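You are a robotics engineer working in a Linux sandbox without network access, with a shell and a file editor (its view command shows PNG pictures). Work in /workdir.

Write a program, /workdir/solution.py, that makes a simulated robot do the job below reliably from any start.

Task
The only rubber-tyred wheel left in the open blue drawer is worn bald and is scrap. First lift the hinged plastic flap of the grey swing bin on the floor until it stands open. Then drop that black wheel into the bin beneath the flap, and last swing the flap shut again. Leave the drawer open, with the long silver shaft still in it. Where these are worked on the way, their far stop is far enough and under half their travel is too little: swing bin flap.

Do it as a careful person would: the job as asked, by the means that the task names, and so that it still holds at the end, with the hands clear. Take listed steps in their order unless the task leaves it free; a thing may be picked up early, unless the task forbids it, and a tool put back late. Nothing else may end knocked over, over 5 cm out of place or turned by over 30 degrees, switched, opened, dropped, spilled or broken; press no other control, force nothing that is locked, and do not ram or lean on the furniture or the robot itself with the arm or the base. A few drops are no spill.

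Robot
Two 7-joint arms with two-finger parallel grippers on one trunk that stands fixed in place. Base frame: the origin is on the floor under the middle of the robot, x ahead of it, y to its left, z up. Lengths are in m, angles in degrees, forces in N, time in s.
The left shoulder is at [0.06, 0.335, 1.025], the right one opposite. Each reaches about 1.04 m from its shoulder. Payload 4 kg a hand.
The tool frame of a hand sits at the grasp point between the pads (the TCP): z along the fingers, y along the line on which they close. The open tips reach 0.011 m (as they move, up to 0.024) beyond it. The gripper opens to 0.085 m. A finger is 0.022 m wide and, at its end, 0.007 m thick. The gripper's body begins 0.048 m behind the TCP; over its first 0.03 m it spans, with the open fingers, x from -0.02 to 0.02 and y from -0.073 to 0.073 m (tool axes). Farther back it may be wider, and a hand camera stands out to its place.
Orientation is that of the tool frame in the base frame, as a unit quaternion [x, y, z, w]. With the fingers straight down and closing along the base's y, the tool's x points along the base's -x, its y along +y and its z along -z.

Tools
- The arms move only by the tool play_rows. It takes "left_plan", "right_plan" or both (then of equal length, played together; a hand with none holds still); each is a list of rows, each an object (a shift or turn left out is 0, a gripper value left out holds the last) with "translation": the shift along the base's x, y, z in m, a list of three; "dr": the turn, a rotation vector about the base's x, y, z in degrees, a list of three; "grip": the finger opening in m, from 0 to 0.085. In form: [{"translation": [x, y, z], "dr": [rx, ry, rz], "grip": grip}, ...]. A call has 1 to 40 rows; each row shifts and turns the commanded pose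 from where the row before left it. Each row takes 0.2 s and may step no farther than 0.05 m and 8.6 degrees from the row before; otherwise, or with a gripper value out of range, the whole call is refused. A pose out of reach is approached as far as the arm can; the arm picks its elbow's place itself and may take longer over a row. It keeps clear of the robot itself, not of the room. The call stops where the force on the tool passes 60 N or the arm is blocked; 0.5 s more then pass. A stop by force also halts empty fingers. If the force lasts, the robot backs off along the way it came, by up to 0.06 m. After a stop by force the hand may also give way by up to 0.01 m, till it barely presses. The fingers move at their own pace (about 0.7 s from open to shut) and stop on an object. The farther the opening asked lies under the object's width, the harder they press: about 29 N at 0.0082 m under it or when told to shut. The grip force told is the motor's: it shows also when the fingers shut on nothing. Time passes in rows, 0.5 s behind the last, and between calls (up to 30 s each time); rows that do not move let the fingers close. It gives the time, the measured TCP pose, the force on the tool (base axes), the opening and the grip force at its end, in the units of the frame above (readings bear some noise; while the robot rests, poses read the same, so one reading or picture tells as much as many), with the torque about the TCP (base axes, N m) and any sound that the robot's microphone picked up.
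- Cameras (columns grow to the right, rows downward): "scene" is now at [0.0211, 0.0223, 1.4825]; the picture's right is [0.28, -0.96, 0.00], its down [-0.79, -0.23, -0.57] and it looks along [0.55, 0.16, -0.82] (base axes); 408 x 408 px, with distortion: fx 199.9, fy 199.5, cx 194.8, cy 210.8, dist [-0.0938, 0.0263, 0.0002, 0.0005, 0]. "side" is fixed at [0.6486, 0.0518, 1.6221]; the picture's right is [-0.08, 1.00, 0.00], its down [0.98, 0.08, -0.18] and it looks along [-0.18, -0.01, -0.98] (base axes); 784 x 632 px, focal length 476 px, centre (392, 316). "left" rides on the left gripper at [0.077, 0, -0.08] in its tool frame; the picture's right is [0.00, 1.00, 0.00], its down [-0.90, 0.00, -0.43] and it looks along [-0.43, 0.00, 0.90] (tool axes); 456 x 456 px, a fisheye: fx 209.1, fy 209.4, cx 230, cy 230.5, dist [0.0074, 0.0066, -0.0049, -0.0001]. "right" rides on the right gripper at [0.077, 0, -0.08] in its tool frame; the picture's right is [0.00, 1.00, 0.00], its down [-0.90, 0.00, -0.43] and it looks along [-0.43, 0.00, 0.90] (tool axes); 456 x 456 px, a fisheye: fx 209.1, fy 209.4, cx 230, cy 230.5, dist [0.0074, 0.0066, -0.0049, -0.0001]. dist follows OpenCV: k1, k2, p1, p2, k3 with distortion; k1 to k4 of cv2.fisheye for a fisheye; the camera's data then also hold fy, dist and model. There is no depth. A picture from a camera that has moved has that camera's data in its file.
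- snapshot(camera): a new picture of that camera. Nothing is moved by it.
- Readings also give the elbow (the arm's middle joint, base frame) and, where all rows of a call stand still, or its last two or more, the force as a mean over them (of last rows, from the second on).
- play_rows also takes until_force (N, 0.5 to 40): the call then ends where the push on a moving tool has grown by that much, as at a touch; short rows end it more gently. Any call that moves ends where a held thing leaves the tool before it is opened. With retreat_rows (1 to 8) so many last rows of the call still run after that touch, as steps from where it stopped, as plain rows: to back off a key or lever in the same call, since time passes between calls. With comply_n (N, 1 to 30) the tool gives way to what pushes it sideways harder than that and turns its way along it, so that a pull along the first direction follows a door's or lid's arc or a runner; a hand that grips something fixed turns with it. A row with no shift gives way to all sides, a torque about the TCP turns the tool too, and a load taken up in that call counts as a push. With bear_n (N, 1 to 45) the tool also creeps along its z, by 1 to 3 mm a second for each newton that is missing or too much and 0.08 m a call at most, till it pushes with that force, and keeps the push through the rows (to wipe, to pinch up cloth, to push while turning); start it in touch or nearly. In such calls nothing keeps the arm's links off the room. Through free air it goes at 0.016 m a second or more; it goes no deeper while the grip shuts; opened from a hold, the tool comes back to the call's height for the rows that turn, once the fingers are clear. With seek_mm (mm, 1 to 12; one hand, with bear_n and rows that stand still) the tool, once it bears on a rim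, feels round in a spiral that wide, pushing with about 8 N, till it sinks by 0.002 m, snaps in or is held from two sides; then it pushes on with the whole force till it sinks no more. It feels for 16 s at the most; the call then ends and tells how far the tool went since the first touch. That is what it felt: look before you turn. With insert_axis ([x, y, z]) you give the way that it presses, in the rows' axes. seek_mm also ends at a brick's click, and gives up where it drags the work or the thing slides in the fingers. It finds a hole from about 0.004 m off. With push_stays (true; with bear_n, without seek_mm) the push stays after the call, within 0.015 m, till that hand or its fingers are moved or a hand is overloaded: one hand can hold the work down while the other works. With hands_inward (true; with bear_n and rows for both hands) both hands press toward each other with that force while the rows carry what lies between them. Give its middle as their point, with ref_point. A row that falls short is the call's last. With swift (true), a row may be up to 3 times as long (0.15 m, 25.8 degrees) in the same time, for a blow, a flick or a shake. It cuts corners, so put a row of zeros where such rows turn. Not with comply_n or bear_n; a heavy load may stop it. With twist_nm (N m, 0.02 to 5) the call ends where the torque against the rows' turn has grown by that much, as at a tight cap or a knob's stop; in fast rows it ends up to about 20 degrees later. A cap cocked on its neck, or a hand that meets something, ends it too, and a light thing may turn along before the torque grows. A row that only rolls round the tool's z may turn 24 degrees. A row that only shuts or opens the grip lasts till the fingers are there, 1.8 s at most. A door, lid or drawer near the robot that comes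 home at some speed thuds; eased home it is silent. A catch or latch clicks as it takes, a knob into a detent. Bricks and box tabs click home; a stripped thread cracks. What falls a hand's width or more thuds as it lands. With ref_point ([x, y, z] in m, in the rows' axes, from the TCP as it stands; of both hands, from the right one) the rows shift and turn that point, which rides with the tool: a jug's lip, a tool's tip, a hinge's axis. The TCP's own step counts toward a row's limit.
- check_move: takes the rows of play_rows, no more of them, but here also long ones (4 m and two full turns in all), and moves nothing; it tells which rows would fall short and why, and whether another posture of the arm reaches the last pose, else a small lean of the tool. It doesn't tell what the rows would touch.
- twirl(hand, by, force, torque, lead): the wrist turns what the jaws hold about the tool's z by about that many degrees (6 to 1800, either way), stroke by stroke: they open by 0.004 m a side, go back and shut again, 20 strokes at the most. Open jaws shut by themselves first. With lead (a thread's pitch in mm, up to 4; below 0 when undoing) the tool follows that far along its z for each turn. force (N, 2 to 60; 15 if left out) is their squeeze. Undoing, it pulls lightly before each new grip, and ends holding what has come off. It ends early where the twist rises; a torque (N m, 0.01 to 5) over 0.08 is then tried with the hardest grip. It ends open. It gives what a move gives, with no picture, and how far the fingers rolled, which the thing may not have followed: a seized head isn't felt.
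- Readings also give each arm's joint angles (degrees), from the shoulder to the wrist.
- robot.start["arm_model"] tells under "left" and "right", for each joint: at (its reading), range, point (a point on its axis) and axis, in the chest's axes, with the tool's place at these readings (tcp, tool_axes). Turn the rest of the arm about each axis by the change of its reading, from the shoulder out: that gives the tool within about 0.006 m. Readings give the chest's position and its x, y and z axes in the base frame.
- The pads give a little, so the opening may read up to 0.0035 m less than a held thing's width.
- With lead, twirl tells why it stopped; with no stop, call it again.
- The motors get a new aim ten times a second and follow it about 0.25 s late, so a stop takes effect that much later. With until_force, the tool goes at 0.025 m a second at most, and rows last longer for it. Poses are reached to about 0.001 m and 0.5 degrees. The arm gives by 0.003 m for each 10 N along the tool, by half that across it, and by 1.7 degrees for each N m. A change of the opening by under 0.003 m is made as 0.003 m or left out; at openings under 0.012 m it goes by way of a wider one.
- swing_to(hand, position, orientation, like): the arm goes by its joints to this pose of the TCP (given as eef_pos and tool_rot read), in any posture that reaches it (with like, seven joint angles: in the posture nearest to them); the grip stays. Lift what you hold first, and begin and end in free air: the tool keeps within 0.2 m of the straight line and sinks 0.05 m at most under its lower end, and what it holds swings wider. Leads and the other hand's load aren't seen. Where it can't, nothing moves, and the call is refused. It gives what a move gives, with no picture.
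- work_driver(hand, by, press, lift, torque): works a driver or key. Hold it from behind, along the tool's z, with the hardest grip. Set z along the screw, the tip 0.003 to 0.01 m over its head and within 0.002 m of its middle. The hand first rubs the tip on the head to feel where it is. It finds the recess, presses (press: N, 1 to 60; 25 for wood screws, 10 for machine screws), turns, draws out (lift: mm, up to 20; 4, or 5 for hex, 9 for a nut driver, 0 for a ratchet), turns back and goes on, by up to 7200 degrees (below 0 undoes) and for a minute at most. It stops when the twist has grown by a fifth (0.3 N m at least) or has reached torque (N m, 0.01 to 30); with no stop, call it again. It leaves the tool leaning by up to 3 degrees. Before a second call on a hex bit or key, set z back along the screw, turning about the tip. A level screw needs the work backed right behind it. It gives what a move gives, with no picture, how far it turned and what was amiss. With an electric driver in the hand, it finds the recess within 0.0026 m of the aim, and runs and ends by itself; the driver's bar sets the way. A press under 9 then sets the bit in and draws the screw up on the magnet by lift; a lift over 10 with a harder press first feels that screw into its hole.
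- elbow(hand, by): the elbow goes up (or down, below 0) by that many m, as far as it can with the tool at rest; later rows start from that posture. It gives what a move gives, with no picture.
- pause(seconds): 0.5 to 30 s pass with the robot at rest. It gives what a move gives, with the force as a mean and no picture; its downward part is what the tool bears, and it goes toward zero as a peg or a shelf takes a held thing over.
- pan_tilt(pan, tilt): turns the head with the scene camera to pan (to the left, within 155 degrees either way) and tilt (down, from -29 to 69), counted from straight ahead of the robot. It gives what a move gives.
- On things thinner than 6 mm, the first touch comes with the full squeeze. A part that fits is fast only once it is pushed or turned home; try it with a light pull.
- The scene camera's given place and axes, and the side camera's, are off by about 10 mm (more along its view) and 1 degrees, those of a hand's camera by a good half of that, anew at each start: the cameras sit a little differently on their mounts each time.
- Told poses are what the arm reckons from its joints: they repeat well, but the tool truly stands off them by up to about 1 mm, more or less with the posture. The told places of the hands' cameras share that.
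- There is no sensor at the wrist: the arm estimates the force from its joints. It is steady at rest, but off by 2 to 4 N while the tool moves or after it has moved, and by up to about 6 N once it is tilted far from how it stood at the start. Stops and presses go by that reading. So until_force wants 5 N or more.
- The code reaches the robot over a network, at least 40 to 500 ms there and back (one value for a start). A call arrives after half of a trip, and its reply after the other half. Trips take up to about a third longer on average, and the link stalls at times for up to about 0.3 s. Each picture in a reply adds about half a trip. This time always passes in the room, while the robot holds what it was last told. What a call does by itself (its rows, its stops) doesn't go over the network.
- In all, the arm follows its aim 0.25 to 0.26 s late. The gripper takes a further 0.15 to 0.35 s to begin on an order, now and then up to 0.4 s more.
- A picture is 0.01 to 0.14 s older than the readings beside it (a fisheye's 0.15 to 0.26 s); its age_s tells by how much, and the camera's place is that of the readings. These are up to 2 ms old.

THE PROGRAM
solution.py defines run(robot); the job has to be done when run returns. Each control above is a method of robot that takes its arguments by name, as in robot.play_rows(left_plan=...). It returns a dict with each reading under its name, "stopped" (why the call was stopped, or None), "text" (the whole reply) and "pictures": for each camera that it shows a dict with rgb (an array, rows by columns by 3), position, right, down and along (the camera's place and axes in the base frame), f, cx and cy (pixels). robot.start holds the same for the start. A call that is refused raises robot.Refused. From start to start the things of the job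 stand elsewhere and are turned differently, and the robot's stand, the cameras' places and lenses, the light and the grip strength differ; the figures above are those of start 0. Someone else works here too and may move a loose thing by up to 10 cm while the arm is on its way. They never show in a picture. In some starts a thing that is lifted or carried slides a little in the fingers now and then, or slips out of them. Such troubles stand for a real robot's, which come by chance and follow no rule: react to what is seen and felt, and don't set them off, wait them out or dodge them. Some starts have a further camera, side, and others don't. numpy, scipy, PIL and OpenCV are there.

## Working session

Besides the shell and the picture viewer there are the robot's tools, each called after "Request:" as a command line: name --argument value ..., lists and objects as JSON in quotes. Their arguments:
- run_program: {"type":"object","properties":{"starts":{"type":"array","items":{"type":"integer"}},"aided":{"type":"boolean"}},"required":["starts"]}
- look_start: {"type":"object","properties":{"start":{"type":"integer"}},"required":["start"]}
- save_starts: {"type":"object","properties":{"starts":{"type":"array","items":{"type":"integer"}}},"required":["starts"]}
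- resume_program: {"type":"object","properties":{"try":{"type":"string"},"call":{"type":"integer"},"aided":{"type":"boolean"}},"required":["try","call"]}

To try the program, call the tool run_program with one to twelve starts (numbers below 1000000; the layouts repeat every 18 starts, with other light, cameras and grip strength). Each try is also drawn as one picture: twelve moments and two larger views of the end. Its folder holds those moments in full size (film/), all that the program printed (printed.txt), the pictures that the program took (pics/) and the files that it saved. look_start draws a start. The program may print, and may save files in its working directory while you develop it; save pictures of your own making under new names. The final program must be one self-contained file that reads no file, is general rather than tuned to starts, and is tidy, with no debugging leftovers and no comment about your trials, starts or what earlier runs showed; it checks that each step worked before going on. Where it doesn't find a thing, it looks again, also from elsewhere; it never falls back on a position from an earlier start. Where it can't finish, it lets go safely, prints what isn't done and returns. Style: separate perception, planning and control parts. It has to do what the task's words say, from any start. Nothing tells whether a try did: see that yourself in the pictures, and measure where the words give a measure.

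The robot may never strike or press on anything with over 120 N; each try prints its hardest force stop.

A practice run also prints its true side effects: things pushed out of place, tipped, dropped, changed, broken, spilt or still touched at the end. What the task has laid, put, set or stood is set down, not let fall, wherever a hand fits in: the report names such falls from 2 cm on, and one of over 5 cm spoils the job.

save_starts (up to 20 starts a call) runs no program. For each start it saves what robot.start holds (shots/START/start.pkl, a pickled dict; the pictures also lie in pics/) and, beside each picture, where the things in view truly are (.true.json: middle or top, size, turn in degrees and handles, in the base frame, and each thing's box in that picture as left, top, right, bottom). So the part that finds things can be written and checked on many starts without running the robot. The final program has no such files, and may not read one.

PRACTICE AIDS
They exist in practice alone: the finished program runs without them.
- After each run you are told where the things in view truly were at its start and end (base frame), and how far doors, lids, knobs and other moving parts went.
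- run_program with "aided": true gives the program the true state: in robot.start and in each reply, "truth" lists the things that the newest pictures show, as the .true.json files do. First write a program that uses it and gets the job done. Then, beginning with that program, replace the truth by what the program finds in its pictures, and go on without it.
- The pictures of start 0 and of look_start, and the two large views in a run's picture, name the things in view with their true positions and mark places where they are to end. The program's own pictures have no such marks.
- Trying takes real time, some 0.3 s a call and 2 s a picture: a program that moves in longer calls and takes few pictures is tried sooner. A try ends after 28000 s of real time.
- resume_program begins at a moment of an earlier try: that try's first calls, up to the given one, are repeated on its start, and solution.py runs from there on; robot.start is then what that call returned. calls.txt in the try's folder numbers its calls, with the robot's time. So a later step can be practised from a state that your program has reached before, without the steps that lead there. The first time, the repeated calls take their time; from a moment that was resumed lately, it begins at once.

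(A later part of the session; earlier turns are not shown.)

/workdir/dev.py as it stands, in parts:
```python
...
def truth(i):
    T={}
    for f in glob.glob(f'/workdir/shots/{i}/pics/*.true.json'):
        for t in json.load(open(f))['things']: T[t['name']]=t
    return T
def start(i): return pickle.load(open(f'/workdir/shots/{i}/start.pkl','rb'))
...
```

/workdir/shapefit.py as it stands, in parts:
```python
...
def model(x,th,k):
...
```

View /workdir/my/a.png

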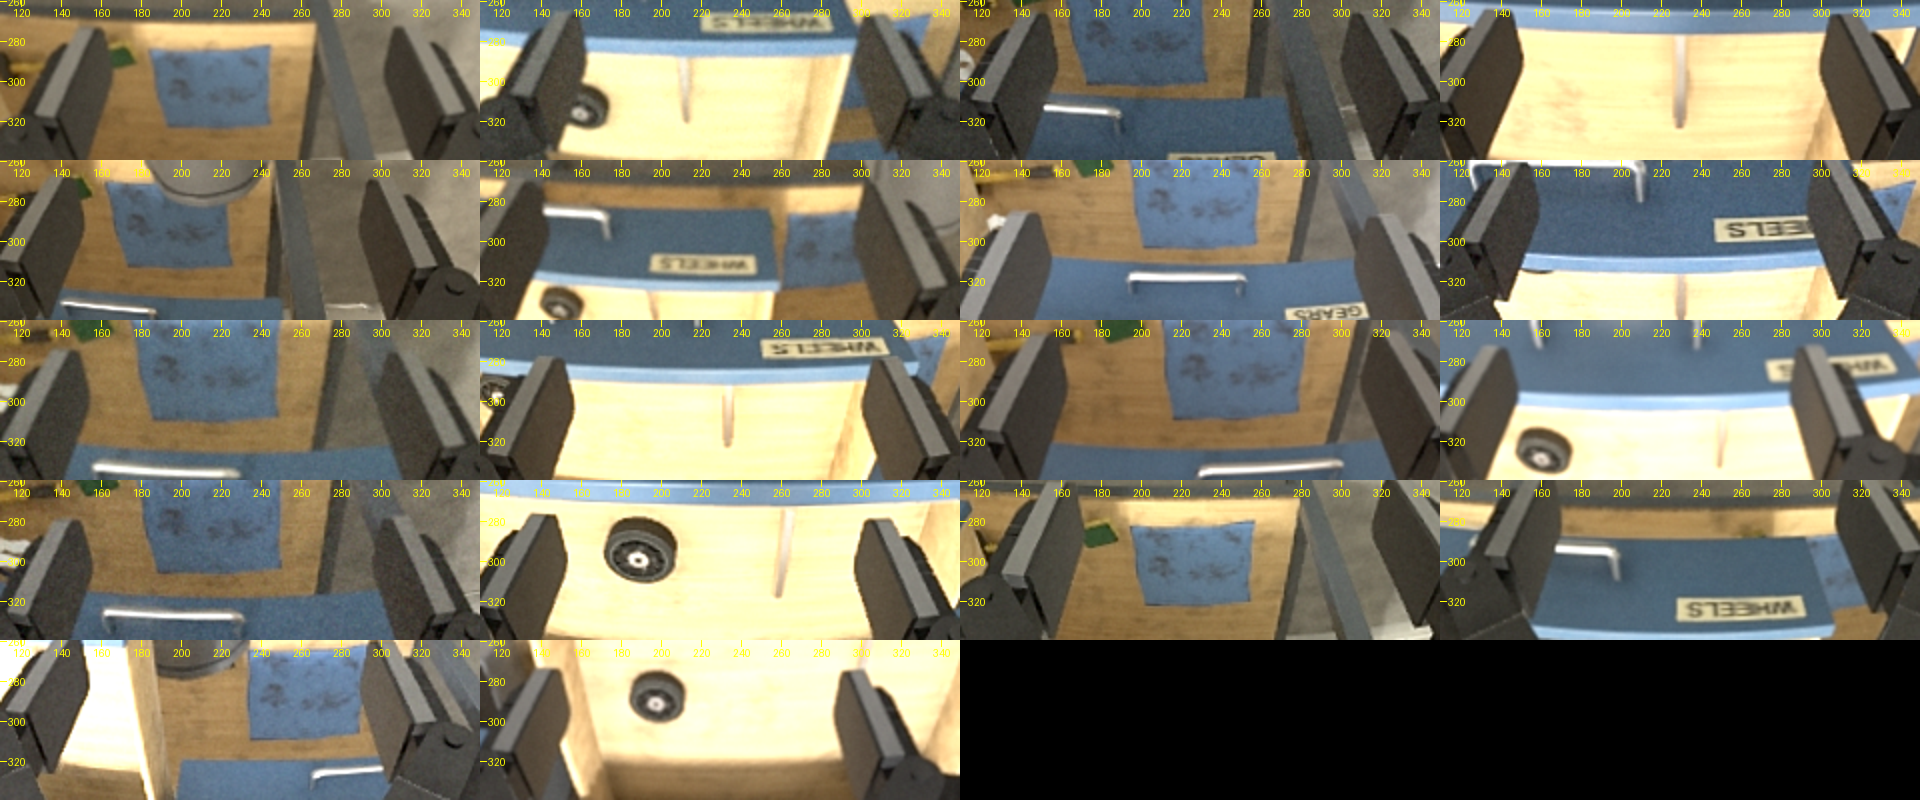

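```bash
mkdir -p /workdir/parts; cd /workdir/parts; cat > 0_head.py <<'EOF'
"""Throws the bald wheel from the open drawer into the swing bin.

The flap is lifted by its tab, the wheel is carried over and dropped in, and the flap is pushed shut.
Parts: shapes of the things, perception, planning, control, and the job that ties them together.
Lengths are in m and angles in radians, unless a name says otherwise.
"""
from dataclasses import dataclass, field, replace
from itertools import product

import cv2
import numpy as np
from scipy.ndimage import map_coordinates
from scipy.optimize import least_squares
from scipy.spatial.transform import Rotation

HANDS = ("left", "right")
EX, EY, UP = np.eye(3)
DEG = np.pi / 180


class Failure(Exception):
    """A step that could not be done."""


def unit(v):
    v = np.asarray(v, float)
    return v / np.maximum(np.linalg.norm(v, axis=-1, keepdims=True), 1e-12)


def vectors(x, y, z):
    return np.stack(np.broadcast_arrays(x, y, z), -1).astype(float)


def turn(axis, angle):
    """Rotation matrices about one unit axis, for any array of angles."""
    skew = np.cross(np.eye(3), axis)
    angle = np.asarray(angle, float)[..., None, None]
    return np.eye(3) + np.sin(angle) * skew + (1 - np.cos(angle)) * (skew @ skew)


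def apply(rot, v):
    return (rot @ np.asarray(v, float)[..., None])[..., 0]


def rotation_between(start, goal):
    """Rotation vectors, in base axes, that take the frames `start` to the frames `goal`."""
    step = goal @ np.swapaxes(start, -1, -2)
    vector = Rotation.from_matrix(step.reshape(-1, 3, 3)).as_rotvec()
    return vector.reshape(step.shape[:-1])


def tool_frame(along, closing):
    """Tool axes for fingers that point `along` and close as nearly as they can along `closing`."""
    z = unit(along)
    y = unit(closing - z * np.sum(closing * z, -1, keepdims=True))
    return np.stack([np.cross(y, z), y, z], -1)


def box_distance(points, low, high):
    beyond = np.maximum(np.asarray(low) - points, points - np.asarray(high))
    return np.linalg.norm(np.maximum(beyond, 0), axis=-1) + np.minimum(beyond.max(-1), 0)


EOF
cat > 1_shapes.py <<'EOF'
# ======================================================================================================================
# Shapes
# ======================================================================================================================

WHEEL_RADIUS, WHEEL_WIDTH = 0.035, 0.027
FULL_OPENING = 0.085
PAD_HALF_WIDTH = 0.011


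@dataclass(frozen=True)
class Placed:
    """A thing that stands upright, with a frame of its own on the floor."""
    x: float
    y: float
    yaw: float

    @property
    def axes(self):
        return turn(UP, self.yaw)

    def to_base(self, points):
        return np.asarray(points, float) @ self.axes.T + [self.x, self.y, 0]

    def to_own(self, points):
        return (np.asarray(points, float) - [self.x, self.y, 0]) @ self.axes


@dataclass(frozen=True)
class Bin(Placed):
    """The swing bin. Its x runs along the hinge and its tab is on the -y side; `angle` is how far the flap is up."""
    angle: float = 0.0

    HINGE = np.array([0, 0, 0.484])
    TRAVEL = 62 * DEG
    FLAP_END, FLAP_EDGE = 0.1315, 0.1093
    ARCH_IN, ARCH_OUT, ARCH_FOOT = 0.1352, 0.156, 0.107
    RIM_OUT, RIM_HEIGHT = 0.1277, 0.398
    TAB_ROOT = np.array([0, -0.083, 0.4457])
    TAB_OUT = np.array([0, -0.799, 0.602])
    TAB_FACE = np.array([0, 0.602, 0.799])
    TAB_END, TAB_LENGTH = 0.037, 0.0186
    SLOT_MIDDLE = 0.061

    @staticmethod
    def flap_profile(y):
        """Height and slope of the shut flap's outer face."""
        return 0.4897 - 4.76 * y ** 2 - 234 * y ** 4, -9.52 * y - 936 * y ** 3

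    @staticmethod
    def arch_profile(y):
        return 0.4949 - 3.72 * y ** 2 - 290 * y ** 4, -7.44 * y - 1160 * y ** 3

    @classmethod
    def swung(cls, points, angle):
        """Where points of the shut flap are once it is up by `angle`."""
        return apply(turn(EX, -np.asarray(angle)), points - cls.HINGE) + cls.HINGE

    @staticmethod
    def _above(profile, y, z, edge):
        """Distance from a vault, below 0 inside of it."""
        foot = np.clip(y, -edge, edge)
        for _ in range(3):
            height, slope = profile(foot)
            foot = np.clip(foot + 0.6 * (y - foot + (z - height) * slope) / (1 + slope ** 2), -edge, edge)
        height, slope = profile(foot)
        return np.hypot(y - foot, z - height) * np.where((z < height - slope * (foot - y)) & (abs(y) < edge), -1, 1)

    def distance(self, points, angle=None, with_tab=True):
        """Distance of base-frame points from the bin, its flap and, if wanted, the tab."""
        own = self.to_own(points)
        x, y, z = abs(own[..., 0]), own[..., 1], own[..., 2]
        side = vectors(x, abs(y), z)
        walls = box_distance(side, [0, self.FLAP_EDGE, 0], [0.16, 0.13, self.RIM_HEIGHT + 0.004])
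        inside = box_distance(side, [0, 0, 0], [0.16, 0.13, 0.33])
        arches = np.maximum(self._above(self.arch_profile, y, np.maximum(z, 0.42), 0.116),
                            np.maximum(self.ARCH_IN - x, x - 0.16))
        shut = self.swung(own, -np.asarray(self.angle if angle is None else angle))
        flap = np.hypot(self._above(self.flap_profile, shut[..., 1], shut[..., 2], self.FLAP_EDGE),
                        np.maximum(x - self.FLAP_END, 0))
        parts = [walls, inside, arches, flap]
        if with_tab:
            on_tab = (shut - self.TAB_ROOT) @ np.column_stack([EX, self.TAB_OUT, self.TAB_FACE])
            parts.append(box_distance(on_tab, [-self.TAB_END, 0, -0.002], [self.TAB_END, self.TAB_LENGTH, 0.002]))
        return np.minimum.reduce(parts)


@dataclass(frozen=True)
class Drawer(Placed):
    """The open drawer with the bench behind it. Its origin is under the middle of its front; x runs inward."""
    pulled_out: float = 0.275

    FLOOR, TOP, BENCH_TOP = 0.689, 0.783, 0.85
    FRONT_THICKNESS, FRONT_HALF, INNER_HALF, OUTER_HALF = 0.018, 0.255, 0.233, 0.245

    def distance(self, points):
        """Distance of base-frame points from the drawer's front, handle, sides and floor, and from the bench."""
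        own = self.to_own(points)
        own[..., 1] = abs(own[..., 1])
        edge = self.pulled_out
        boxes = [([0, 0, 0.66], [self.FRONT_THICKNESS, self.FRONT_HALF, self.TOP]),
                 ([-0.045, 0, 0.714], [0, 0.08, 0.734]),
                 ([0, self.INNER_HALF, 0.675], [1, self.OUTER_HALF, self.TOP - 0.004]),
                 ([0, 0, 0.675], [1, self.OUTER_HALF, self.FLOOR]),
                 ([edge, 0, 0.815], [2, 2, self.BENCH_TOP]),
                 ([edge - 0.018, 0.4, 0.71], [2, 2, 0.735]),
                 ([edge + 0.025, 0, 0], [2, 2, self.BENCH_TOP]),
                 ([edge + 0.12, 0, 0], [2, 2, 1.05])]
        return np.minimum.reduce([box_distance(own, low, high) for low, high in boxes])


def tip_reach(opening):
    """How far the fingertips stand beyond the TCP: they swing forward on their links as they close."""
    return np.sqrt(0.057 ** 2 - (opening / 2 - 0.006) ** 2) - 0.0328


def hand_spheres(opening):
    """The hand as spheres (x, y, z, radius) in the tool frame; the first FINGER_SPHERES are the fingers."""
    tip, gap, share = tip_reach(opening), opening / 2, opening / FULL_OPENING
    spheres = [(x, side * (gap + 0.0035), tip - back, 0.0037)
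               for side, x, back in product((-1, 1), (-0.008, 0.008), (0.003, 0.013, 0.024))]
    spheres += [(0, side * (gap + 0.008), tip - back, 0.007) for side, back in product((-1, 1), (0.013, 0.026))]
    for side in (-1, 1):
        spheres += [(x, side * (gap + 0.011), tip - 0.045, 0.012) for x in (-0.007, 0.007)]
        spheres += [(0, side * (0.035 + 0.03 * share), -0.043, 0.016),
                    (0, side * (0.052 + 0.011 * share), -0.063 - 0.02 * share, 0.016),
                    (0, side * 0.02, -0.072, 0.025),
                    (-0.042, side * 0.008, -0.096, 0.019), (-0.042, side * 0.008, -0.115, 0.019),
                    (0.056, side * 0.03, -0.158, 0.022)]
    spheres += [(0.087, 0, -0.102, 0.022), (0.055, 0, -0.12, 0.015), (0.056, 0, -0.158, 0.022)]
    spheres += [(0, 0, -back, 0.042) for back in (0.128, 0.16, 0.195, 0.23, 0.265)]
    return np.array(spheres)


FINGER_SPHERES = 16


EOF
cat > 3_planning.py <<'EOF'
# ======================================================================================================================
# Planning
# ======================================================================================================================

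class Arm:
    """Kinematics of one arm, for whole arrays of postures at once."""
    ROLL_JOINTS = [0, 2, 4, 6]

    def __init__(self, model, chest_position, chest_axes):
        chest_axes = np.array(chest_axes, float)
        self.zero = np.radians(model["at"])
        self.low, self.high = np.radians(model["range"]).T
        self.points = np.array(model["point"]) @ chest_axes + chest_position
        self.axes = unit(np.array(model["axis"]) @ chest_axes)
        self.tcp = np.array(model["tcp"]) @ chest_axes + chest_position
        self.tool = Rotation.from_matrix((np.array(model["tool_axes"]) @ chest_axes).T).as_matrix()
        self.shoulder = self.points[1]

    def forward(self, q):
        """TCP, tool axes, and each joint's point and axis."""
        rot, shift, points, axes = np.eye(3), np.zeros(q.shape[:-1] + (3,)), [], []
        for i in range(7):
            points.append(shift + rot @ self.points[i])
            rot = rot @ turn(self.axes[i], q[..., i] - self.zero[i])
            axes.append(rot @ self.axes[i])
            shift = points[-1] - rot @ self.points[i]
        return shift + rot @ self.tcp, rot @ self.tool, np.stack(points, -2), np.stack(axes, -2)

    def solve(self, position, rot, q, rounds):
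        """The postures near `q` that reach the poses, and by how much they miss them."""
        q = q.copy()
        for done in range(rounds + 1):
            tcp, tool, points, axes = self.forward(q)
            error = np.concatenate([position - tcp, 0.3 * rotation_between(tool, rot)], -1)
            if done == rounds:
                return q, np.linalg.norm(error, axis=-1)
            columns = np.concatenate([np.cross(axes, tcp[..., None, :] - points), 0.3 * axes], -1)
            normal = np.swapaxes(columns, -1, -2) @ columns + 2e-4 * np.eye(6)
            step = (columns @ np.linalg.solve(normal, error[..., None]))[..., 0]
            q += step / np.maximum(abs(step).max(-1, keepdims=True) / 0.5, 1)
            q[..., 3] = np.maximum(q[..., 3], 5 * DEG)

    def postures(self, position, rot):
        """For each pose, six postures with the elbow up: three places of the elbow, and the wrist bent either way."""
        toward = position - 0.31 * rot[..., 2] - self.shoulder
        swivel = np.radians([-30, 0, 30])
        seeds = np.tile(np.radians([0, 60, 0, 70, 0, 30, 0]), (len(position), 3, 1))
        seeds[..., 0] = np.arctan2(toward[:, 1], toward[:, 0])[:, None] * self.axes[0, 2] + 0.8 * swivel
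        seeds[..., 2] = swivel
        roll = np.swapaxes(self.forward(seeds)[1], -1, -2) @ rot[:, None]
        seeds[..., 6] = np.arctan2(roll[..., 1, 0], roll[..., 0, 0]) * np.sign(self.axes[6] @ self.tool[:, 2])
        q, _ = self.solve(position[:, None], rot[:, None], seeds, 14)
        q = np.concatenate([q, q * [1, 1, 1, 1, 1, -1, 1] + [0, 0, 0, 0, np.pi, 0, np.pi]], 1)
        return (q + np.pi) % (2 * np.pi) - np.pi

    def link_spheres(self, q):
        """Centres and radii of spheres along the upper arm and the forearm."""
        points = self.forward(q)[2]
        shoulder, elbow, wrist = (points[..., i, None, :] for i in (1, 3, 5))
        steps = np.linspace(0, 1, 6)[1:, None]
        centres = np.concatenate([shoulder + steps * (elbow - shoulder), elbow + steps * (wrist - elbow)], -2)
        return centres, np.array([0.055, 0.055, 0.055, 0.06, 0.07, 0.055, 0.05, 0.05, 0.052, 0.06])


def body_distance(points):
    """Distance from the robot's crossbar, column, head and the feet of its arms."""
    folded = vectors(points[..., 0], abs(points[..., 1]), points[..., 2])
    boxes = [([-0.1, 0, 0.66], [0.155, 0.48, 0.745]), ([-0.12, 0, 0], [0.09, 0.09, 0.7]),
             ([-0.16, 0, 0.7], [0.06, 0.09, 1.58]), ([0.01, 0.28, 0.7], [0.11, 0.38, 0.96])]
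    return np.minimum.reduce([box_distance(folded, low, high) for low, high in boxes])


def placed_spheres(position, rot, spheres):
    return position[..., None, :] + spheres[:, :3] @ np.swapaxes(rot, -1, -2)


def sphere_distance(points, spheres):
    return (np.linalg.norm(points[..., None, :] - spheres[:, :3], axis=-1) - spheres[:, 3]).min(-1, initial=9)


@dataclass
class Scene:
    """What the arms have to keep clear of. `clutter` and `other_arm` are spheres (x, y, z, radius)."""
    drawer: Drawer = None
    bin: Bin = None
    clutter: np.ndarray = field(default_factory=lambda: np.zeros((0, 4)))
    other_arm: np.ndarray = field(default_factory=lambda: np.zeros((0, 4)))

    def distance(self, points, flap_angle=None, with_tab=True):
        """Distances from what is known closely (the bin, the clutter) and from everything else."""
        close = sphere_distance(points, self.clutter)
        if self.bin:
            close = np.minimum(close, self.bin.distance(points, flap_angle, with_tab))
        other = np.minimum(body_distance(points), sphere_distance(points, self.other_arm) - 0.02)
        if self.drawer:
            other = np.minimum(other, self.drawer.distance(points))
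        return close, other


@dataclass
class Strokes:
    """Candidate tool paths of equal length: positions (n, k, 3), axes (n, k, 3, 3) and a cost of their own (n).

    `flap` is the flap's angle at each of the k poses where the stroke moves it. The fingers are not checked
    against what they are meant to touch: `touches` is "tab", "flap", "floor" or None.
    """
    position: np.ndarray
    rot: np.ndarray
    cost: np.ndarray
    opening: float
    touches: str = None
    flap: np.ndarray = None
    loaded: bool = False


@dataclass
class Plan:
    """The chosen tool path, the posture that it begins in, and which candidate it was."""
    hand: str
    position: np.ndarray
    rot: np.ndarray
    posture: np.ndarray
    cost: float
    strokes: Strokes
    index: int


def shortfall(value, wanted):
    """A cost that is 0 where `value` is as large as wanted, and endless where under a fifth of that is left."""
    missing = np.clip(1 - value / wanted, 0, None)
    return np.where(missing > 0.8, np.inf, 4 * missing ** 2)


def carried_spheres(opening, loaded):
    spheres = hand_spheres(opening)
    return np.vstack([spheres, [0, 0, 0.008, WHEEL_RADIUS]]) if loaded else spheres


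def hand_cost(scene, strokes, chosen):
    spheres = carried_spheres(strokes.opening, strokes.loaded)
    centres = placed_spheres(strokes.position[chosen], strokes.rot[chosen], spheres)
    flap = None if strokes.flap is None else strokes.flap[:, None]
    close, other = (d - spheres[:, 3] for d in scene.distance(centres, flap, strokes.touches != "tab"))
    if strokes.touches == "tab":
        tab = scene.bin.distance(centres[:, :, FINGER_SPHERES:], flap) - spheres[FINGER_SPHERES:, 3]
        close[:, :, FINGER_SPHERES:] = np.minimum(close[:, :, FINGER_SPHERES:], tab)
        close[:, :, :FINGER_SPHERES] *= 4
    elif strokes.touches == "flap":
        close[:, :, :FINGER_SPHERES] = 3 * (close[:, :, :FINGER_SPHERES] + 0.005)
    elif strokes.touches == "floor":
        low = centres[..., 2] - spheres[:, 3] - Drawer.FLOOR
        other = np.where(abs(other - low) < 1e-6, 2 * low + 0.02, other)
    return shortfall(close.min((1, 2)), 0.012) + shortfall(other.min((1, 2)), 0.028)


def arm_cost(arm, scene, position, rot, q):
    """Follows each tool path from its first posture `q`; the cost counts reach, joint ends, nearness and effort."""
    path, misses = [], []
    for k in range(position.shape[1]):
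        q, miss = arm.solve(position[:, k], rot[:, k], q, 5)
        path.append(q)
        misses.append(miss)
    path = np.stack(path, 1)
    centres, radii = arm.link_spheres(path)
    room = (np.minimum(*scene.distance(centres)) - radii)[..., 1:].min((1, 2))
    to_end = np.minimum(path - arm.low, arm.high - path).min(1)
    swing = abs(np.diff(path, axis=1)).max((1, 2), initial=0)
    cost = (np.where(np.max(misses, 0) < 0.002, 0, np.inf) + shortfall(room, 0.05)
            + shortfall(to_end.min(1), 20 * DEG) + shortfall(to_end[:, 3] - 10 * DEG, 35 * DEG)
            + shortfall(70 * DEG - swing, 45 * DEG) + 0.1 * path[:, 0, 2] ** 2)
    return cost, path[:, 0]


def best_plan(hand, arm, scene, families, posture_now=None, tries=150):
    """The cheapest stroke that the arm can follow, out of all candidate families, or None."""
    best = None
    for strokes in families:
        wrist = np.linalg.norm(strokes.position - 0.31 * strokes.rot[..., 2] - arm.shoulder, axis=-1).max(1)
        cost = strokes.cost + shortfall(0.736 - wrist, 0.015) + shortfall(0.77 - wrist, 0.08)
        chosen = np.flatnonzero(np.isfinite(cost))
        for part in np.array_split(chosen, len(chosen) // 200 + 1):
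            cost[part] += hand_cost(scene, strokes, part)
        chosen = np.argsort(cost)[:min(tries, np.isfinite(cost).sum())]
        if not len(chosen):
            continue
        q = arm.postures(strokes.position[chosen, 0], strokes.rot[chosen, 0])
        chosen = np.repeat(chosen, q.shape[1])
        extra, q = arm_cost(arm, scene, strokes.position[chosen], strokes.rot[chosen], q.reshape(-1, 7))
        total = cost[chosen] + extra
        if posture_now is not None:
            total += 0.03 * abs(q - posture_now).sum(1)
        i = np.argmin(total)
        if np.isfinite(total[i]) and (best is None or total[i] < best.cost):
            best = Plan(hand, strokes.position[chosen[i]], strokes.rot[chosen[i]], q[i], total[i], strokes, chosen[i])
    return best


def grid(*values):
    """Every combination of the values, as one flat array for each of them."""
    return [g.ravel() for g in np.meshgrid(*values, indexing="ij")]


def with_way_in_and_out(position, rot, way_in, way_out):
    """Adds a pose before and one after each path, that far back along the fingers."""
    first, last = position[:, :1] - way_in * rot[:, :1, :, 2], position[:, -1:] - way_out * rot[:, -1:, :, 2]
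    return np.concatenate([first, position, last], 1), np.concatenate([rot[:, :1], rot, rot[:, -1:]], 1)


def tip_depth(rot, normal, half_thickness=0.0):
    """How far the fingertip's outermost corner stands out toward -normal, from the tip's middle."""
    own = abs(apply(np.swapaxes(rot, -1, -2), normal))
    return own @ [PAD_HALF_WIDTH, half_thickness, PAD_HALF_WIDTH]


def flap_strokes(bin_, angles, position, rot, cost, opening, touches):
    """Strokes from tool poses that are given on the shut flap and ride with it through `angles`."""
    position = bin_.to_base(Bin.swung(position, angles))
    rot = bin_.axes @ turn(EX, -angles) @ rot
    position, rot = with_way_in_and_out(position, rot, 0.05, 0.05)
    return Strokes(position, rot, cost, opening, touches, np.r_[angles[0], angles, angles[-1]])


def lift_angles(bin_):
    return np.linspace(bin_.angle, Bin.TRAVEL - 1 * DEG, 7)


def pinch_strokes(bin_):
    """Lifts with the tab pinched by its two ends, so that it can turn between the pads as on an axle."""
    lean, slip, side = grid(np.radians(np.arange(-75, 31, 7.5)), np.radians(np.arange(-30, 61, 10)), (-1, 1))
    lean = lean[:, None] + slip[:, None] * np.linspace(0, 1, 7)
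    back = np.cos(lean)[..., None] * Bin.TAB_OUT - np.sin(lean)[..., None] * Bin.TAB_FACE
    rot = tool_frame(-back, side[:, None, None] * EX)
    held = Bin.TAB_ROOT + 0.013 * Bin.TAB_OUT
    above = tip_depth(rot[:, 0], Bin.TAB_OUT) + 0.005 - 0.013
    in_tool = apply(np.swapaxes(rot[:, 0], -1, -2), -above[:, None] * Bin.TAB_OUT)
    in_tool[:, 2] += tip_reach(2 * Bin.TAB_END) - PAD_HALF_WIDTH
    position = held - apply(rot, in_tool[:, None])
    cost = 0.3 + 0.3 * slip ** 2 + 0.3 * lean[:, 0] ** 2
    return flap_strokes(bin_, lift_angles(bin_), position, rot, cost, FULL_OPENING, "tab")


def fork_strokes(bin_, opening=0.026):
    """Lifts with the fingers astride the tab, from any side of its plane; the lower finger does the lifting."""
    first, change, skew, end, side = grid(np.radians(np.arange(0, 71, 10)), np.radians(np.arange(-20, 51, 10)),
                                          np.radians([-12, 0, 12, 24]), (-1, 1), (-1, 1))
    slant = first[:, None] + change[:, None] * np.linspace(0, 1, 7)
    level = end[:, None] * np.cos(skew)[:, None] * EX + np.sin(skew)[:, None] * Bin.TAB_FACE
    across = np.cross(level, Bin.TAB_OUT) * -end[:, None]
    back = np.cos(slant)[..., None] * Bin.TAB_OUT + np.sin(slant)[..., None] * level[:, None]
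    rot = tool_frame(-back, side[:, None, None] * across[:, None])
    along = end * np.where(skew > 0, Bin.TAB_END - 0.004, 0.035 * np.sin(first))
    middle = (Bin.TAB_ROOT + along[:, None, None] * EX
              + (tip_depth(rot, Bin.TAB_OUT) + 0.004)[..., None] * Bin.TAB_OUT)
    position = middle - rot[..., 2] * (tip_reach(opening) - PAD_HALF_WIDTH)
    cost = 0.2 * change ** 2 + 6 * skew ** 2 + np.where(slant.max(1) < 86 * DEG, 0, np.inf)
    return flap_strokes(bin_, lift_angles(bin_), position, rot, cost, opening, "tab")


def leaning_frames(heading, lean, roll):
    """Tool axes with the wrist leaning toward `heading`; at roll 0 the jaws are level and the camera is on top."""
    back = vectors(np.sin(lean) * np.cos(heading), np.sin(lean) * np.sin(heading), np.cos(lean))
    return tool_frame(-back, vectors(-np.sin(heading), np.cos(heading), 0)) @ turn(UP, roll)


def shut_strokes(bin_):
    """Pushes on the raised half of the flap with the shut fingertips, and follows it down."""
    heading, lean, roll, along = grid(np.radians(np.arange(0, 360, 20)), np.radians([10, 25, 40, 55, 65]),
                                      np.radians([0, 90, 180, 270]), (-0.08, 0, 0.08))
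    angles = np.linspace(bin_.angle + 8 * DEG, 0, 7)
    spot = np.where(along == 0, -0.058, -0.072)
    height, slope = Bin.flap_profile(spot)
    normal = unit(vectors(0, -slope, 1))[:, None]
    rot = turn(EX, angles) @ (bin_.axes.T @ leaning_frames(heading, lean, roll))[:, None]
    middle = vectors(along, spot, height)[:, None] + normal * tip_depth(rot, normal, 0.0075)[..., None]
    position = middle - rot[..., 2] * (tip_reach(0) - PAD_HALF_WIDTH)
    squareness = np.sum(-rot[..., 2] * normal, -1).min(1)
    return flap_strokes(bin_, angles, position, rot, (1 - squareness) ** 2, 0.0, "flap")


def pick_strokes(centre):
    """Ways down onto a wheel that lies flat, with the pads on its tread, and up again."""
    heading, lean, roll = grid(np.radians(np.arange(0, 360, 10)), np.radians(np.arange(0, 61, 7.5)), (0, np.pi))
    rot = leaning_frames(heading, lean, roll)
    middle = centre + (tip_depth(rot, UP) + 0.004 - WHEEL_WIDTH / 2)[:, None] * UP + 0.004 * rot[..., 2] * [1, 1, 0]
    grasp = middle - rot[..., 2] * (tip_reach(2 * WHEEL_RADIUS) - PAD_HALF_WIDTH)
    above = grasp + 0.045 * (UP - rot[..., 2])
    position = np.stack([above, grasp, grasp + 0.03 * UP, above], 1)
    return Strokes(position, np.repeat(rot[:, None], 4, 1), 0.6 * lean ** 2, FULL_OPENING, "floor")


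def drop_strokes(bin_):
    """Ways to hold the wheel in the bin's mouth, beside the raised flap."""
    heading, lean, roll, along, height = grid(np.radians(np.arange(0, 360, 15)), np.radians([0, 15, 30, 45, 55, 65]),
                                              (0, np.pi), (-0.06, 0, 0.06), (0.42, 0.45, 0.48, 0.51))
    rot = leaning_frames(heading, lean, roll)
    release = bin_.to_base(vectors(along, Bin.SLOT_MIDDLE, height)) - 0.008 * rot[..., 2]
    above = release + (0.55 - height)[:, None] * UP - 0.02 * rot[..., 2]
    position = np.stack([above, (above + release) / 2, release], 1)
    cost = 6 * (height - 0.42) + 2 * abs(along)
    return Strokes(position, np.repeat(rot[:, None], 3, 1), cost, FULL_OPENING, loaded=True)


EOF
cd ..; cat > build.sh <<'EOF'
#!/bin/sh
cd /workdir; cat parts/[0-9]_*.py > ${1:-solution.py}
EOF
chmod +x build.sh; ./build.sh lib.py; cat > feas.py <<'EOF'
import time, dev
from lib import *
np.set_printoptions(precision=2,suppress=True,linewidth=180)
DR={1:(.805,-.145),4:(.855,-.145),9:(.805,-.095),13:(.805,-.095),14:(.805,-.095),15:(.855,-.095)}
def setup(i):
    s=dev.start(i); T=dev.truth(i); f=T['swing bin flap']
    arms={h:Arm(s['arm_model'][h],np.array(s['chest position']),s['chest axes']) for h in HANDS}
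    b=Bin(f['pivot'][0],f['pivot'][1],np.arctan2(f['axis'][1],f['axis'][0]))
    c=T['wheel drawer']['centre'] if 'wheel drawer' in T else DR[i]
    d=Drawer(c[0]-.208,c[1],0.)
    return s,arms,b,d,np.array(T['bald wheel']['centre'])
def show(p,b=None):
    if p is None: return '   --   '
    u=-p.rot[1][:,2]; u2=-p.rot[-1][:,2]
    return f'{p.cost:4.2f}/{np.degrees(np.arccos(u[2])):2.0f}'
if __name__=='__main__':
  for i in range(18):
    s,arms,b,d,w=setup(i); t=time.time(); bo=replace(b,angle=61*DEG)
    out=f'{i:2d}'
    for h in HANDS:
        P=lambda sc,f:best_plan(h,arms[h],sc,[f])
        out+=f' | {h[0]} pinch '+show(P(Scene(d,b),pinch_strokes(b)))+' fork '+show(P(Scene(d,b),fork_strokes(b)))+' shut '+show(P(Scene(d,bo),shut_strokes(bo)))+' pick '+show(P(Scene(d,bo),pick_strokes(w)))+' drop '+show(P(Scene(d,bo),drop_strokes(bo)))
    print(out,f'{time.time()-t:.0f}s',flush=True)
EOF
python3 feas.py
```

```text
 0 | l pinch 0.39/23 fork 0.47/56 shut 0.04/10 pick 0.37/45 drop 0.14/15 | r pinch    --    fork 4.52/75 shut 0.18/25 pick 0.04/15 drop 5.69/45 5s
 1 | l pinch 0.90/22 fork    --    shut 0.06/10 pick 0.34/38 drop 0.14/ 0 | r pinch    --    fork    --    shut    --    pick 0.01/ 8 drop    --    2s
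 2 | l pinch 0.80/14 fork 0.40/59 shut 0.19/10 pick    --    drop 0.14/ 0 | r pinch 1.27/ 8 fork 1.59/54 shut 0.04/10 pick 0.05/15 drop 0.48/15 8s
 3 | l pinch 0.62/ 8 fork 2.21/51 shut 0.04/10 pick 1.36/52 drop 0.16/ 0 | r pinch    --    fork    --    shut 1.55/40 pick 0.09/23 drop 0.14/30 4s
 4 | l pinch    --    fork 1.87/48 shut 0.05/10 pick 0.98/52 drop 0.37/65 | r pinch    --    fork    --    shut    --    pick 0.09/23 drop    --    2s
 5 | l pinch 0.50/ 8 fork 2.54/51 shut 0.04/10 pick 0.37/45 drop 0.14/ 0 | r pinch    --    fork    --    shut 3.50/55 pick 0.04/15 drop    --    4s
 6 | l pinch 0.55/53 fork 0.04/53 shut 0.10/10 pick 2.31/15 drop 0.14/30 | r pinch 0.34/53 fork 1.09/56 shut 0.04/10 pick 0.39/ 8 drop 0.63/30 8s
 7 | l pinch 0.34/38 fork 0.20/54 shut 0.04/10 pick 3.94/45 drop 0.14/15 | r pinch    --    fork    --    shut 0.29/25 pick 0.01/ 8 drop 0.14/15 6s
 8 | l pinch 0.67/ 8 fork    --    shut 0.04/10 pick 6.57/52 drop 0.36/15 | r pinch    --    fork    --    shut    --    pick 0.12/15 drop 0.36/55 4s
 9 | l pinch 0.60/31 fork 0.02/54 shut 0.04/10 pick 0.40/38 drop 0.14/ 0 | r pinch 0.39/53 fork    --    shut 0.10/25 pick 0.01/ 8 drop 4.33/45 7s
10 | l pinch 1.33/14 fork 3.11/59 shut 0.07/10 pick 0.39/45 drop 0.36/15 | r pinch    --    fork 0.40/67 shut 0.06/10 pick 0.04/15 drop 0.48/15 6s
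11 | l pinch 0.95/22 fork    --    shut 0.22/25 pick    --    drop 0.14/ 0 | r pinch    --    fork    --    shut    --    pick 0.05/15 drop 0.36/45 2s
12 | l pinch 0.64/ 7 fork 0.16/54 shut 0.05/10 pick 0.48/38 drop 0.14/ 0 | r pinch 2.36/31 fork 0.95/59 shut 0.09/25 pick 0.01/ 8 drop 1.50/45 6s
13 | l pinch 0.36/38 fork 0.09/53 shut 0.04/10 pick 0.27/38 drop 0.14/ 0 | r pinch    --    fork    --    shut    --    pick 0.01/ 8 drop 1.58/55 4s
14 | l pinch 1.07/31 fork 0.00/56 shut 0.05/10 pick 0.19/30 drop 0.14/30 | r pinch    --    fork    --    shut 1.42/40 pick 0.04/15 drop 0.54/55 6s
15 | l pinch 0.37/38 fork 0.16/54 shut 0.04/10 pick 0.50/45 drop 0.15/ 0 | r pinch    --    fork    --    shut 0.75/40 pick 0.15/23 drop 0.66/55 5s
16 | l pinch    --    fork    --    shut    --    pick 0.60/52 drop 0.16/30 | r pinch    --    fork    --    shut    --    pick 0.04/15 drop 3.19/45 2s
17 | l pinch 0.83/38 fork 0.04/54 shut 0.04/10 pick    --    drop 0.14/ 0 | r pinch 0.38/53 fork    --    shut 0.11/25 pick 0.00/ 0 drop 6.69/45 6s
```

```bash
cd /workdir; cat > dbg16.py <<'EOF'
from feas import *
s,arms,b,d,w=setup(16); bo=replace(b,angle=61*DEG)
np.set_printoptions(precision=3,suppress=True,linewidth=180)
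for name,bb,st in (('fork',b,fork_strokes(b)),('pinch',b,pinch_strokes(b)),('shut',bo,shut_strokes(bo))):
  for h in HANDS:
    arm=arms[h]; sc=Scene(d,bb)
    wrist = np.linalg.norm(st.position - 0.31 * st.rot[..., 2] - arm.shoulder, axis=-1).max(1)
    ok=np.flatnonzero((wrist<.733)&np.isfinite(st.cost))
    if not len(ok): print(name,h,'no reach'); continue
    sp=hand_spheres(st.opening); c=placed_spheres(st.position[ok],st.rot[ok],sp)
    close,other=(x-sp[:,3] for x in sc.distance(c,st.flap[:,None],False))
    m=np.minimum(close[:,:,16:].min((1,2))*2,other.min((1,2)))
    print(name,h,len(ok))
    for j in np.argsort(-m)[:3]:
        print('  wrist',wrist[ok[j]].round(3),'other',other[j].min(1),other[j].argmin(1),'\n    close',close[j,:,16:].min(1),close[j,:,:16].min(1),'u',-st.rot[ok[j],1,:,2],-st.rot[ok[j],-1,:,2])
EOF
python3 dbg16.py
```

```text
fork left 60
  wrist 0.731 other [0.059 0.058 0.043 0.035 0.027 0.015 0.008 0.005 0.016] [36 38 37 36 36 30 30 22 29] 
    close [0.034 0.001 0.003 0.004 0.004 0.003 0.002 0.001 0.028] [0.037 0.005 0.005 0.005 0.005 0.005 0.005 0.005 0.021] u [-0.698 -0.498  0.514] [-0.94   0.138  0.312]
  wrist 0.699 other [ 0.031  0.03   0.016  0.008  0.    -0.003 -0.006 -0.011 -0.013] [36 38 37 37 36 36 22 22 29] 
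    close [0.045 0.009 0.013 0.015 0.017 0.017 0.015 0.013 0.037] [0.037 0.005 0.005 0.005 0.005 0.005 0.005 0.005 0.029] u [-0.659 -0.401  0.636] [-0.832  0.329  0.446]
  wrist 0.731 other [ 0.059  0.058  0.038  0.025  0.013  0.006 -0.006 -0.014 -0.006] [36 38 37 37 36 36 30 22 29] 
    close [0.034 0.001 0.007 0.012 0.016 0.02  0.02  0.019 0.043] [0.037 0.005 0.005 0.005 0.005 0.005 0.005 0.005 0.03 ] u [-0.698 -0.498  0.514] [-0.869  0.153  0.47 ]
fork right 282
  wrist 0.674 other [0.064 0.068 0.053 0.046 0.042 0.03  0.023 0.019 0.022] [39 39 39 37 37 30 30 22 21] 
    close [0.061 0.026 0.026 0.016 0.009 0.009 0.01  0.005 0.013] [0.043 0.005 0.005 0.005 0.005 0.005 0.005 0.004 0.013] u [-0.548 -0.758  0.354] [-0.938 -0.284  0.201]
  wrist 0.693 other [0.018 0.039 0.013 0.016 0.021 0.025 0.019 0.019 0.019] [39 39 39 38 37 30 30 22 21] 
    close [0.071 0.034 0.031 0.023 0.009 0.003 0.011 0.005 0.013] [0.048 0.005 0.005 0.005 0.005 0.005 0.005 0.004 0.013] u [-0.403 -0.804  0.438] [-0.938 -0.284  0.201]
  wrist 0.669 other [0.107 0.107 0.086 0.07  0.05  0.036 0.026 0.019 0.025] [37 38 37 37 30 30 30 22 21] 
    close [0.035 0.002 0.006 0.009 0.012 0.012 0.008 0.005 0.013] [0.037 0.005 0.005 0.005 0.005 0.005 0.005 0.004 0.013] u [-0.677 -0.688  0.26 ] [-0.938 -0.284  0.201]
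pinch left no reach
pinch right no reach
shut left 380
  wrist 0.727 other [0.018 0.001 0.007 0.018 0.031 0.045 0.062 0.079 0.07 ] [21 22 22 22 22 22 22 22 22] 
    close [0.02  0.002 0.008 0.011 0.014 0.016 0.017 0.011 0.043] [0.013 0.001 0.001 0.    0.001 0.002 0.002 0.002 0.029] u [-0.694 -0.583  0.423] [-0.694 -0.583  0.423]
  wrist 0.705 other [ 0.026  0.005 -0.001 -0.     0.009  0.018  0.024  0.035  0.015] [21 21 22 22 22 36 36 36 22] 
    close [0.083 0.033 0.033 0.031 0.027 0.022 0.016 0.008 0.04 ] [0.05  0.    0.    0.    0.001 0.001 0.    0.    0.02 ] u [-0.112  0.633  0.766] [-0.112  0.633  0.766]
  wrist 0.625 other [-0.001  0.003  0.014  0.018  0.021  0.029  0.04   0.055  0.059] [19 19 19 23 23 23 23 23 19] 
    close [0.038 0.002 0.004 0.005 0.009 0.013 0.014 0.008 0.035] [0.026 0.002 0.002 0.    0.002 0.002 0.002 0.002 0.023] u [-0.77  -0.28   0.574] [-0.77  -0.28   0.574]
shut right 216
  wrist 0.597 other [0.018 0.001 0.007 0.018 0.031 0.045 0.062 0.079 0.07 ] [21 22 22 22 22 22 22 22 22] 
    close [0.02  0.002 0.008 0.011 0.014 0.016 0.017 0.011 0.043] [0.013 0.001 0.001 0.    0.001 0.002 0.002 0.002 0.029] u [-0.694 -0.583  0.423] [-0.694 -0.583  0.423]
  wrist 0.592 other [-0.001  0.003  0.014  0.018  0.021  0.029  0.04   0.055  0.059] [19 19 19 23 23 23 23 23 19] 
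    close [0.038 0.002 0.004 0.005 0.009 0.013 0.014 0.008 0.035] [0.026 0.002 0.002 0.    0.002 0.002 0.002 0.002 0.023] u [-0.77  -0.28   0.574] [-0.77  -0.28   0.574]
  wrist 0.592 other [-0.001  0.003  0.014  0.028  0.037  0.048  0.062  0.075  0.059] [27 27 27 27 35 35 35 36 27] 
    close [0.038 0.002 0.004 0.005 0.009 0.013 0.014 0.008 0.035] [0.026 0.002 0.002 0.    0.002 0.002 0.002 0.002 0.023] u [-0.77  -0.28   0.574] [-0.77  -0.28   0.574]
```

```bash
cd /workdir; cat > dbg16.py <<'EOF'
from feas import *
s,arms,b,d,w=setup(16); bo=replace(b,angle=61*DEG)
np.set_printoptions(precision=3,suppress=True,linewidth=180)
st=fork_strokes(b); arm=arms['right']; sc=Scene(d,b)
wrist = np.linalg.norm(st.position - 0.31 * st.rot[..., 2] - arm.shoulder, axis=-1).max(1)
ok=np.flatnonzero((wrist<.733)&np.isfinite(st.cost)); c=hand_cost(sc,st,ok); o=np.argsort(c)[:3]; print(np.sort(c)[:10])
for j in ok[o[:2]]:
    Q=arm.postures(st.position[j:j+1,0],st.rot[j:j+1,0])[0]
    for q in Q:
        path=[];ms=[]
        for k in range(9):
            q,m=arm.solve(st.position[j,k],st.rot[j,k],q,5); path.append(q); ms.append(m)
        path=np.array(path); cs,r=arm.link_spheres(path); room=(np.minimum(*sc.distance(cs))-r)[:,1:]
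        print(np.degrees(path[[0,-1]]).round(0).tolist(),max(ms).round(4),room.min().round(3),np.degrees(abs(np.diff(path,axis=0)).max()).round())
EOF
python3 dbg16.py
```

```text
[1.967 3.308   inf   inf   inf   inf   inf   inf   inf   inf]
[[-21.0, 144.0, -100.0, 60.0, 65.0, 10.0, -155.0], [12.0, 119.0, -52.0, 75.0, 17.0, -82.0, -122.0]] 0.0 -0.014 44.0
[[-15.0, 122.0, -53.0, 60.0, 87.0, -25.0, 138.0], [14.0, 116.0, -47.0, 75.0, 12.0, -83.0, 234.0]] 0.0 0.031 58.0
[[4.0, 109.0, -14.0, 61.0, 56.0, -53.0, 123.0], [36.0, 103.0, -13.0, 76.0, -18.0, -81.0, 201.0]] 0.0 0.021 27.0
[[-21.0, 144.0, -99.0, 60.0, -115.0, -10.0, 24.0], [12.0, 119.0, -52.0, 75.0, -163.0, 82.0, 58.0]] 0.0 -0.014 44.0
[[-15.0, 122.0, -53.0, 60.0, -93.0, 25.0, -42.0], [14.0, 116.0, -47.0, 75.0, -168.0, 83.0, 54.0]] 0.0 0.031 58.0
[[4.0, 109.0, -14.0, 61.0, -124.0, 53.0, -57.0], [36.0, 103.0, -13.0, 76.0, -198.0, 81.0, 21.0]] 0.0 0.021 27.0
[[-18.0, 130.0, -83.0, 53.0, 30.0, 17.0, -141.0], [14.0, 116.0, -47.0, 74.0, 12.0, -82.0, -126.0]] 0.0 -0.012 26.0
[[-18.0, 134.0, -93.0, 53.0, 52.0, 20.0, -155.0], [24.0, 108.0, -31.0, 74.0, -3.0, -83.0, -143.0]] 0.0 -0.012 35.0
[[-11.0, 115.0, -46.0, 53.0, 114.0, -25.0, 100.0], [20.0, 160.0, -138.0, 74.0, 241.0, 44.0, 109.0]] 0.0004 -0.046 52.0
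[[-18.0, 130.0, -83.0, 53.0, -150.0, -17.0, 39.0], [14.0, 116.0, -47.0, 74.0, -168.0, 82.0, 54.0]] 0.0 -0.012 26.0
[[-18.0, 134.0, -93.0, 53.0, -128.0, -20.0, 25.0], [24.0, 108.0, -30.0, 74.0, -183.0, 83.0, 37.0]] 0.0 -0.012 35.0
[[-11.0, 115.0, -46.0, 53.0, -66.0, 25.0, -80.0], [20.0, 160.0, -138.0, 74.0, 61.0, -44.0, -71.0]] 0.0004 -0.046 53.0
```

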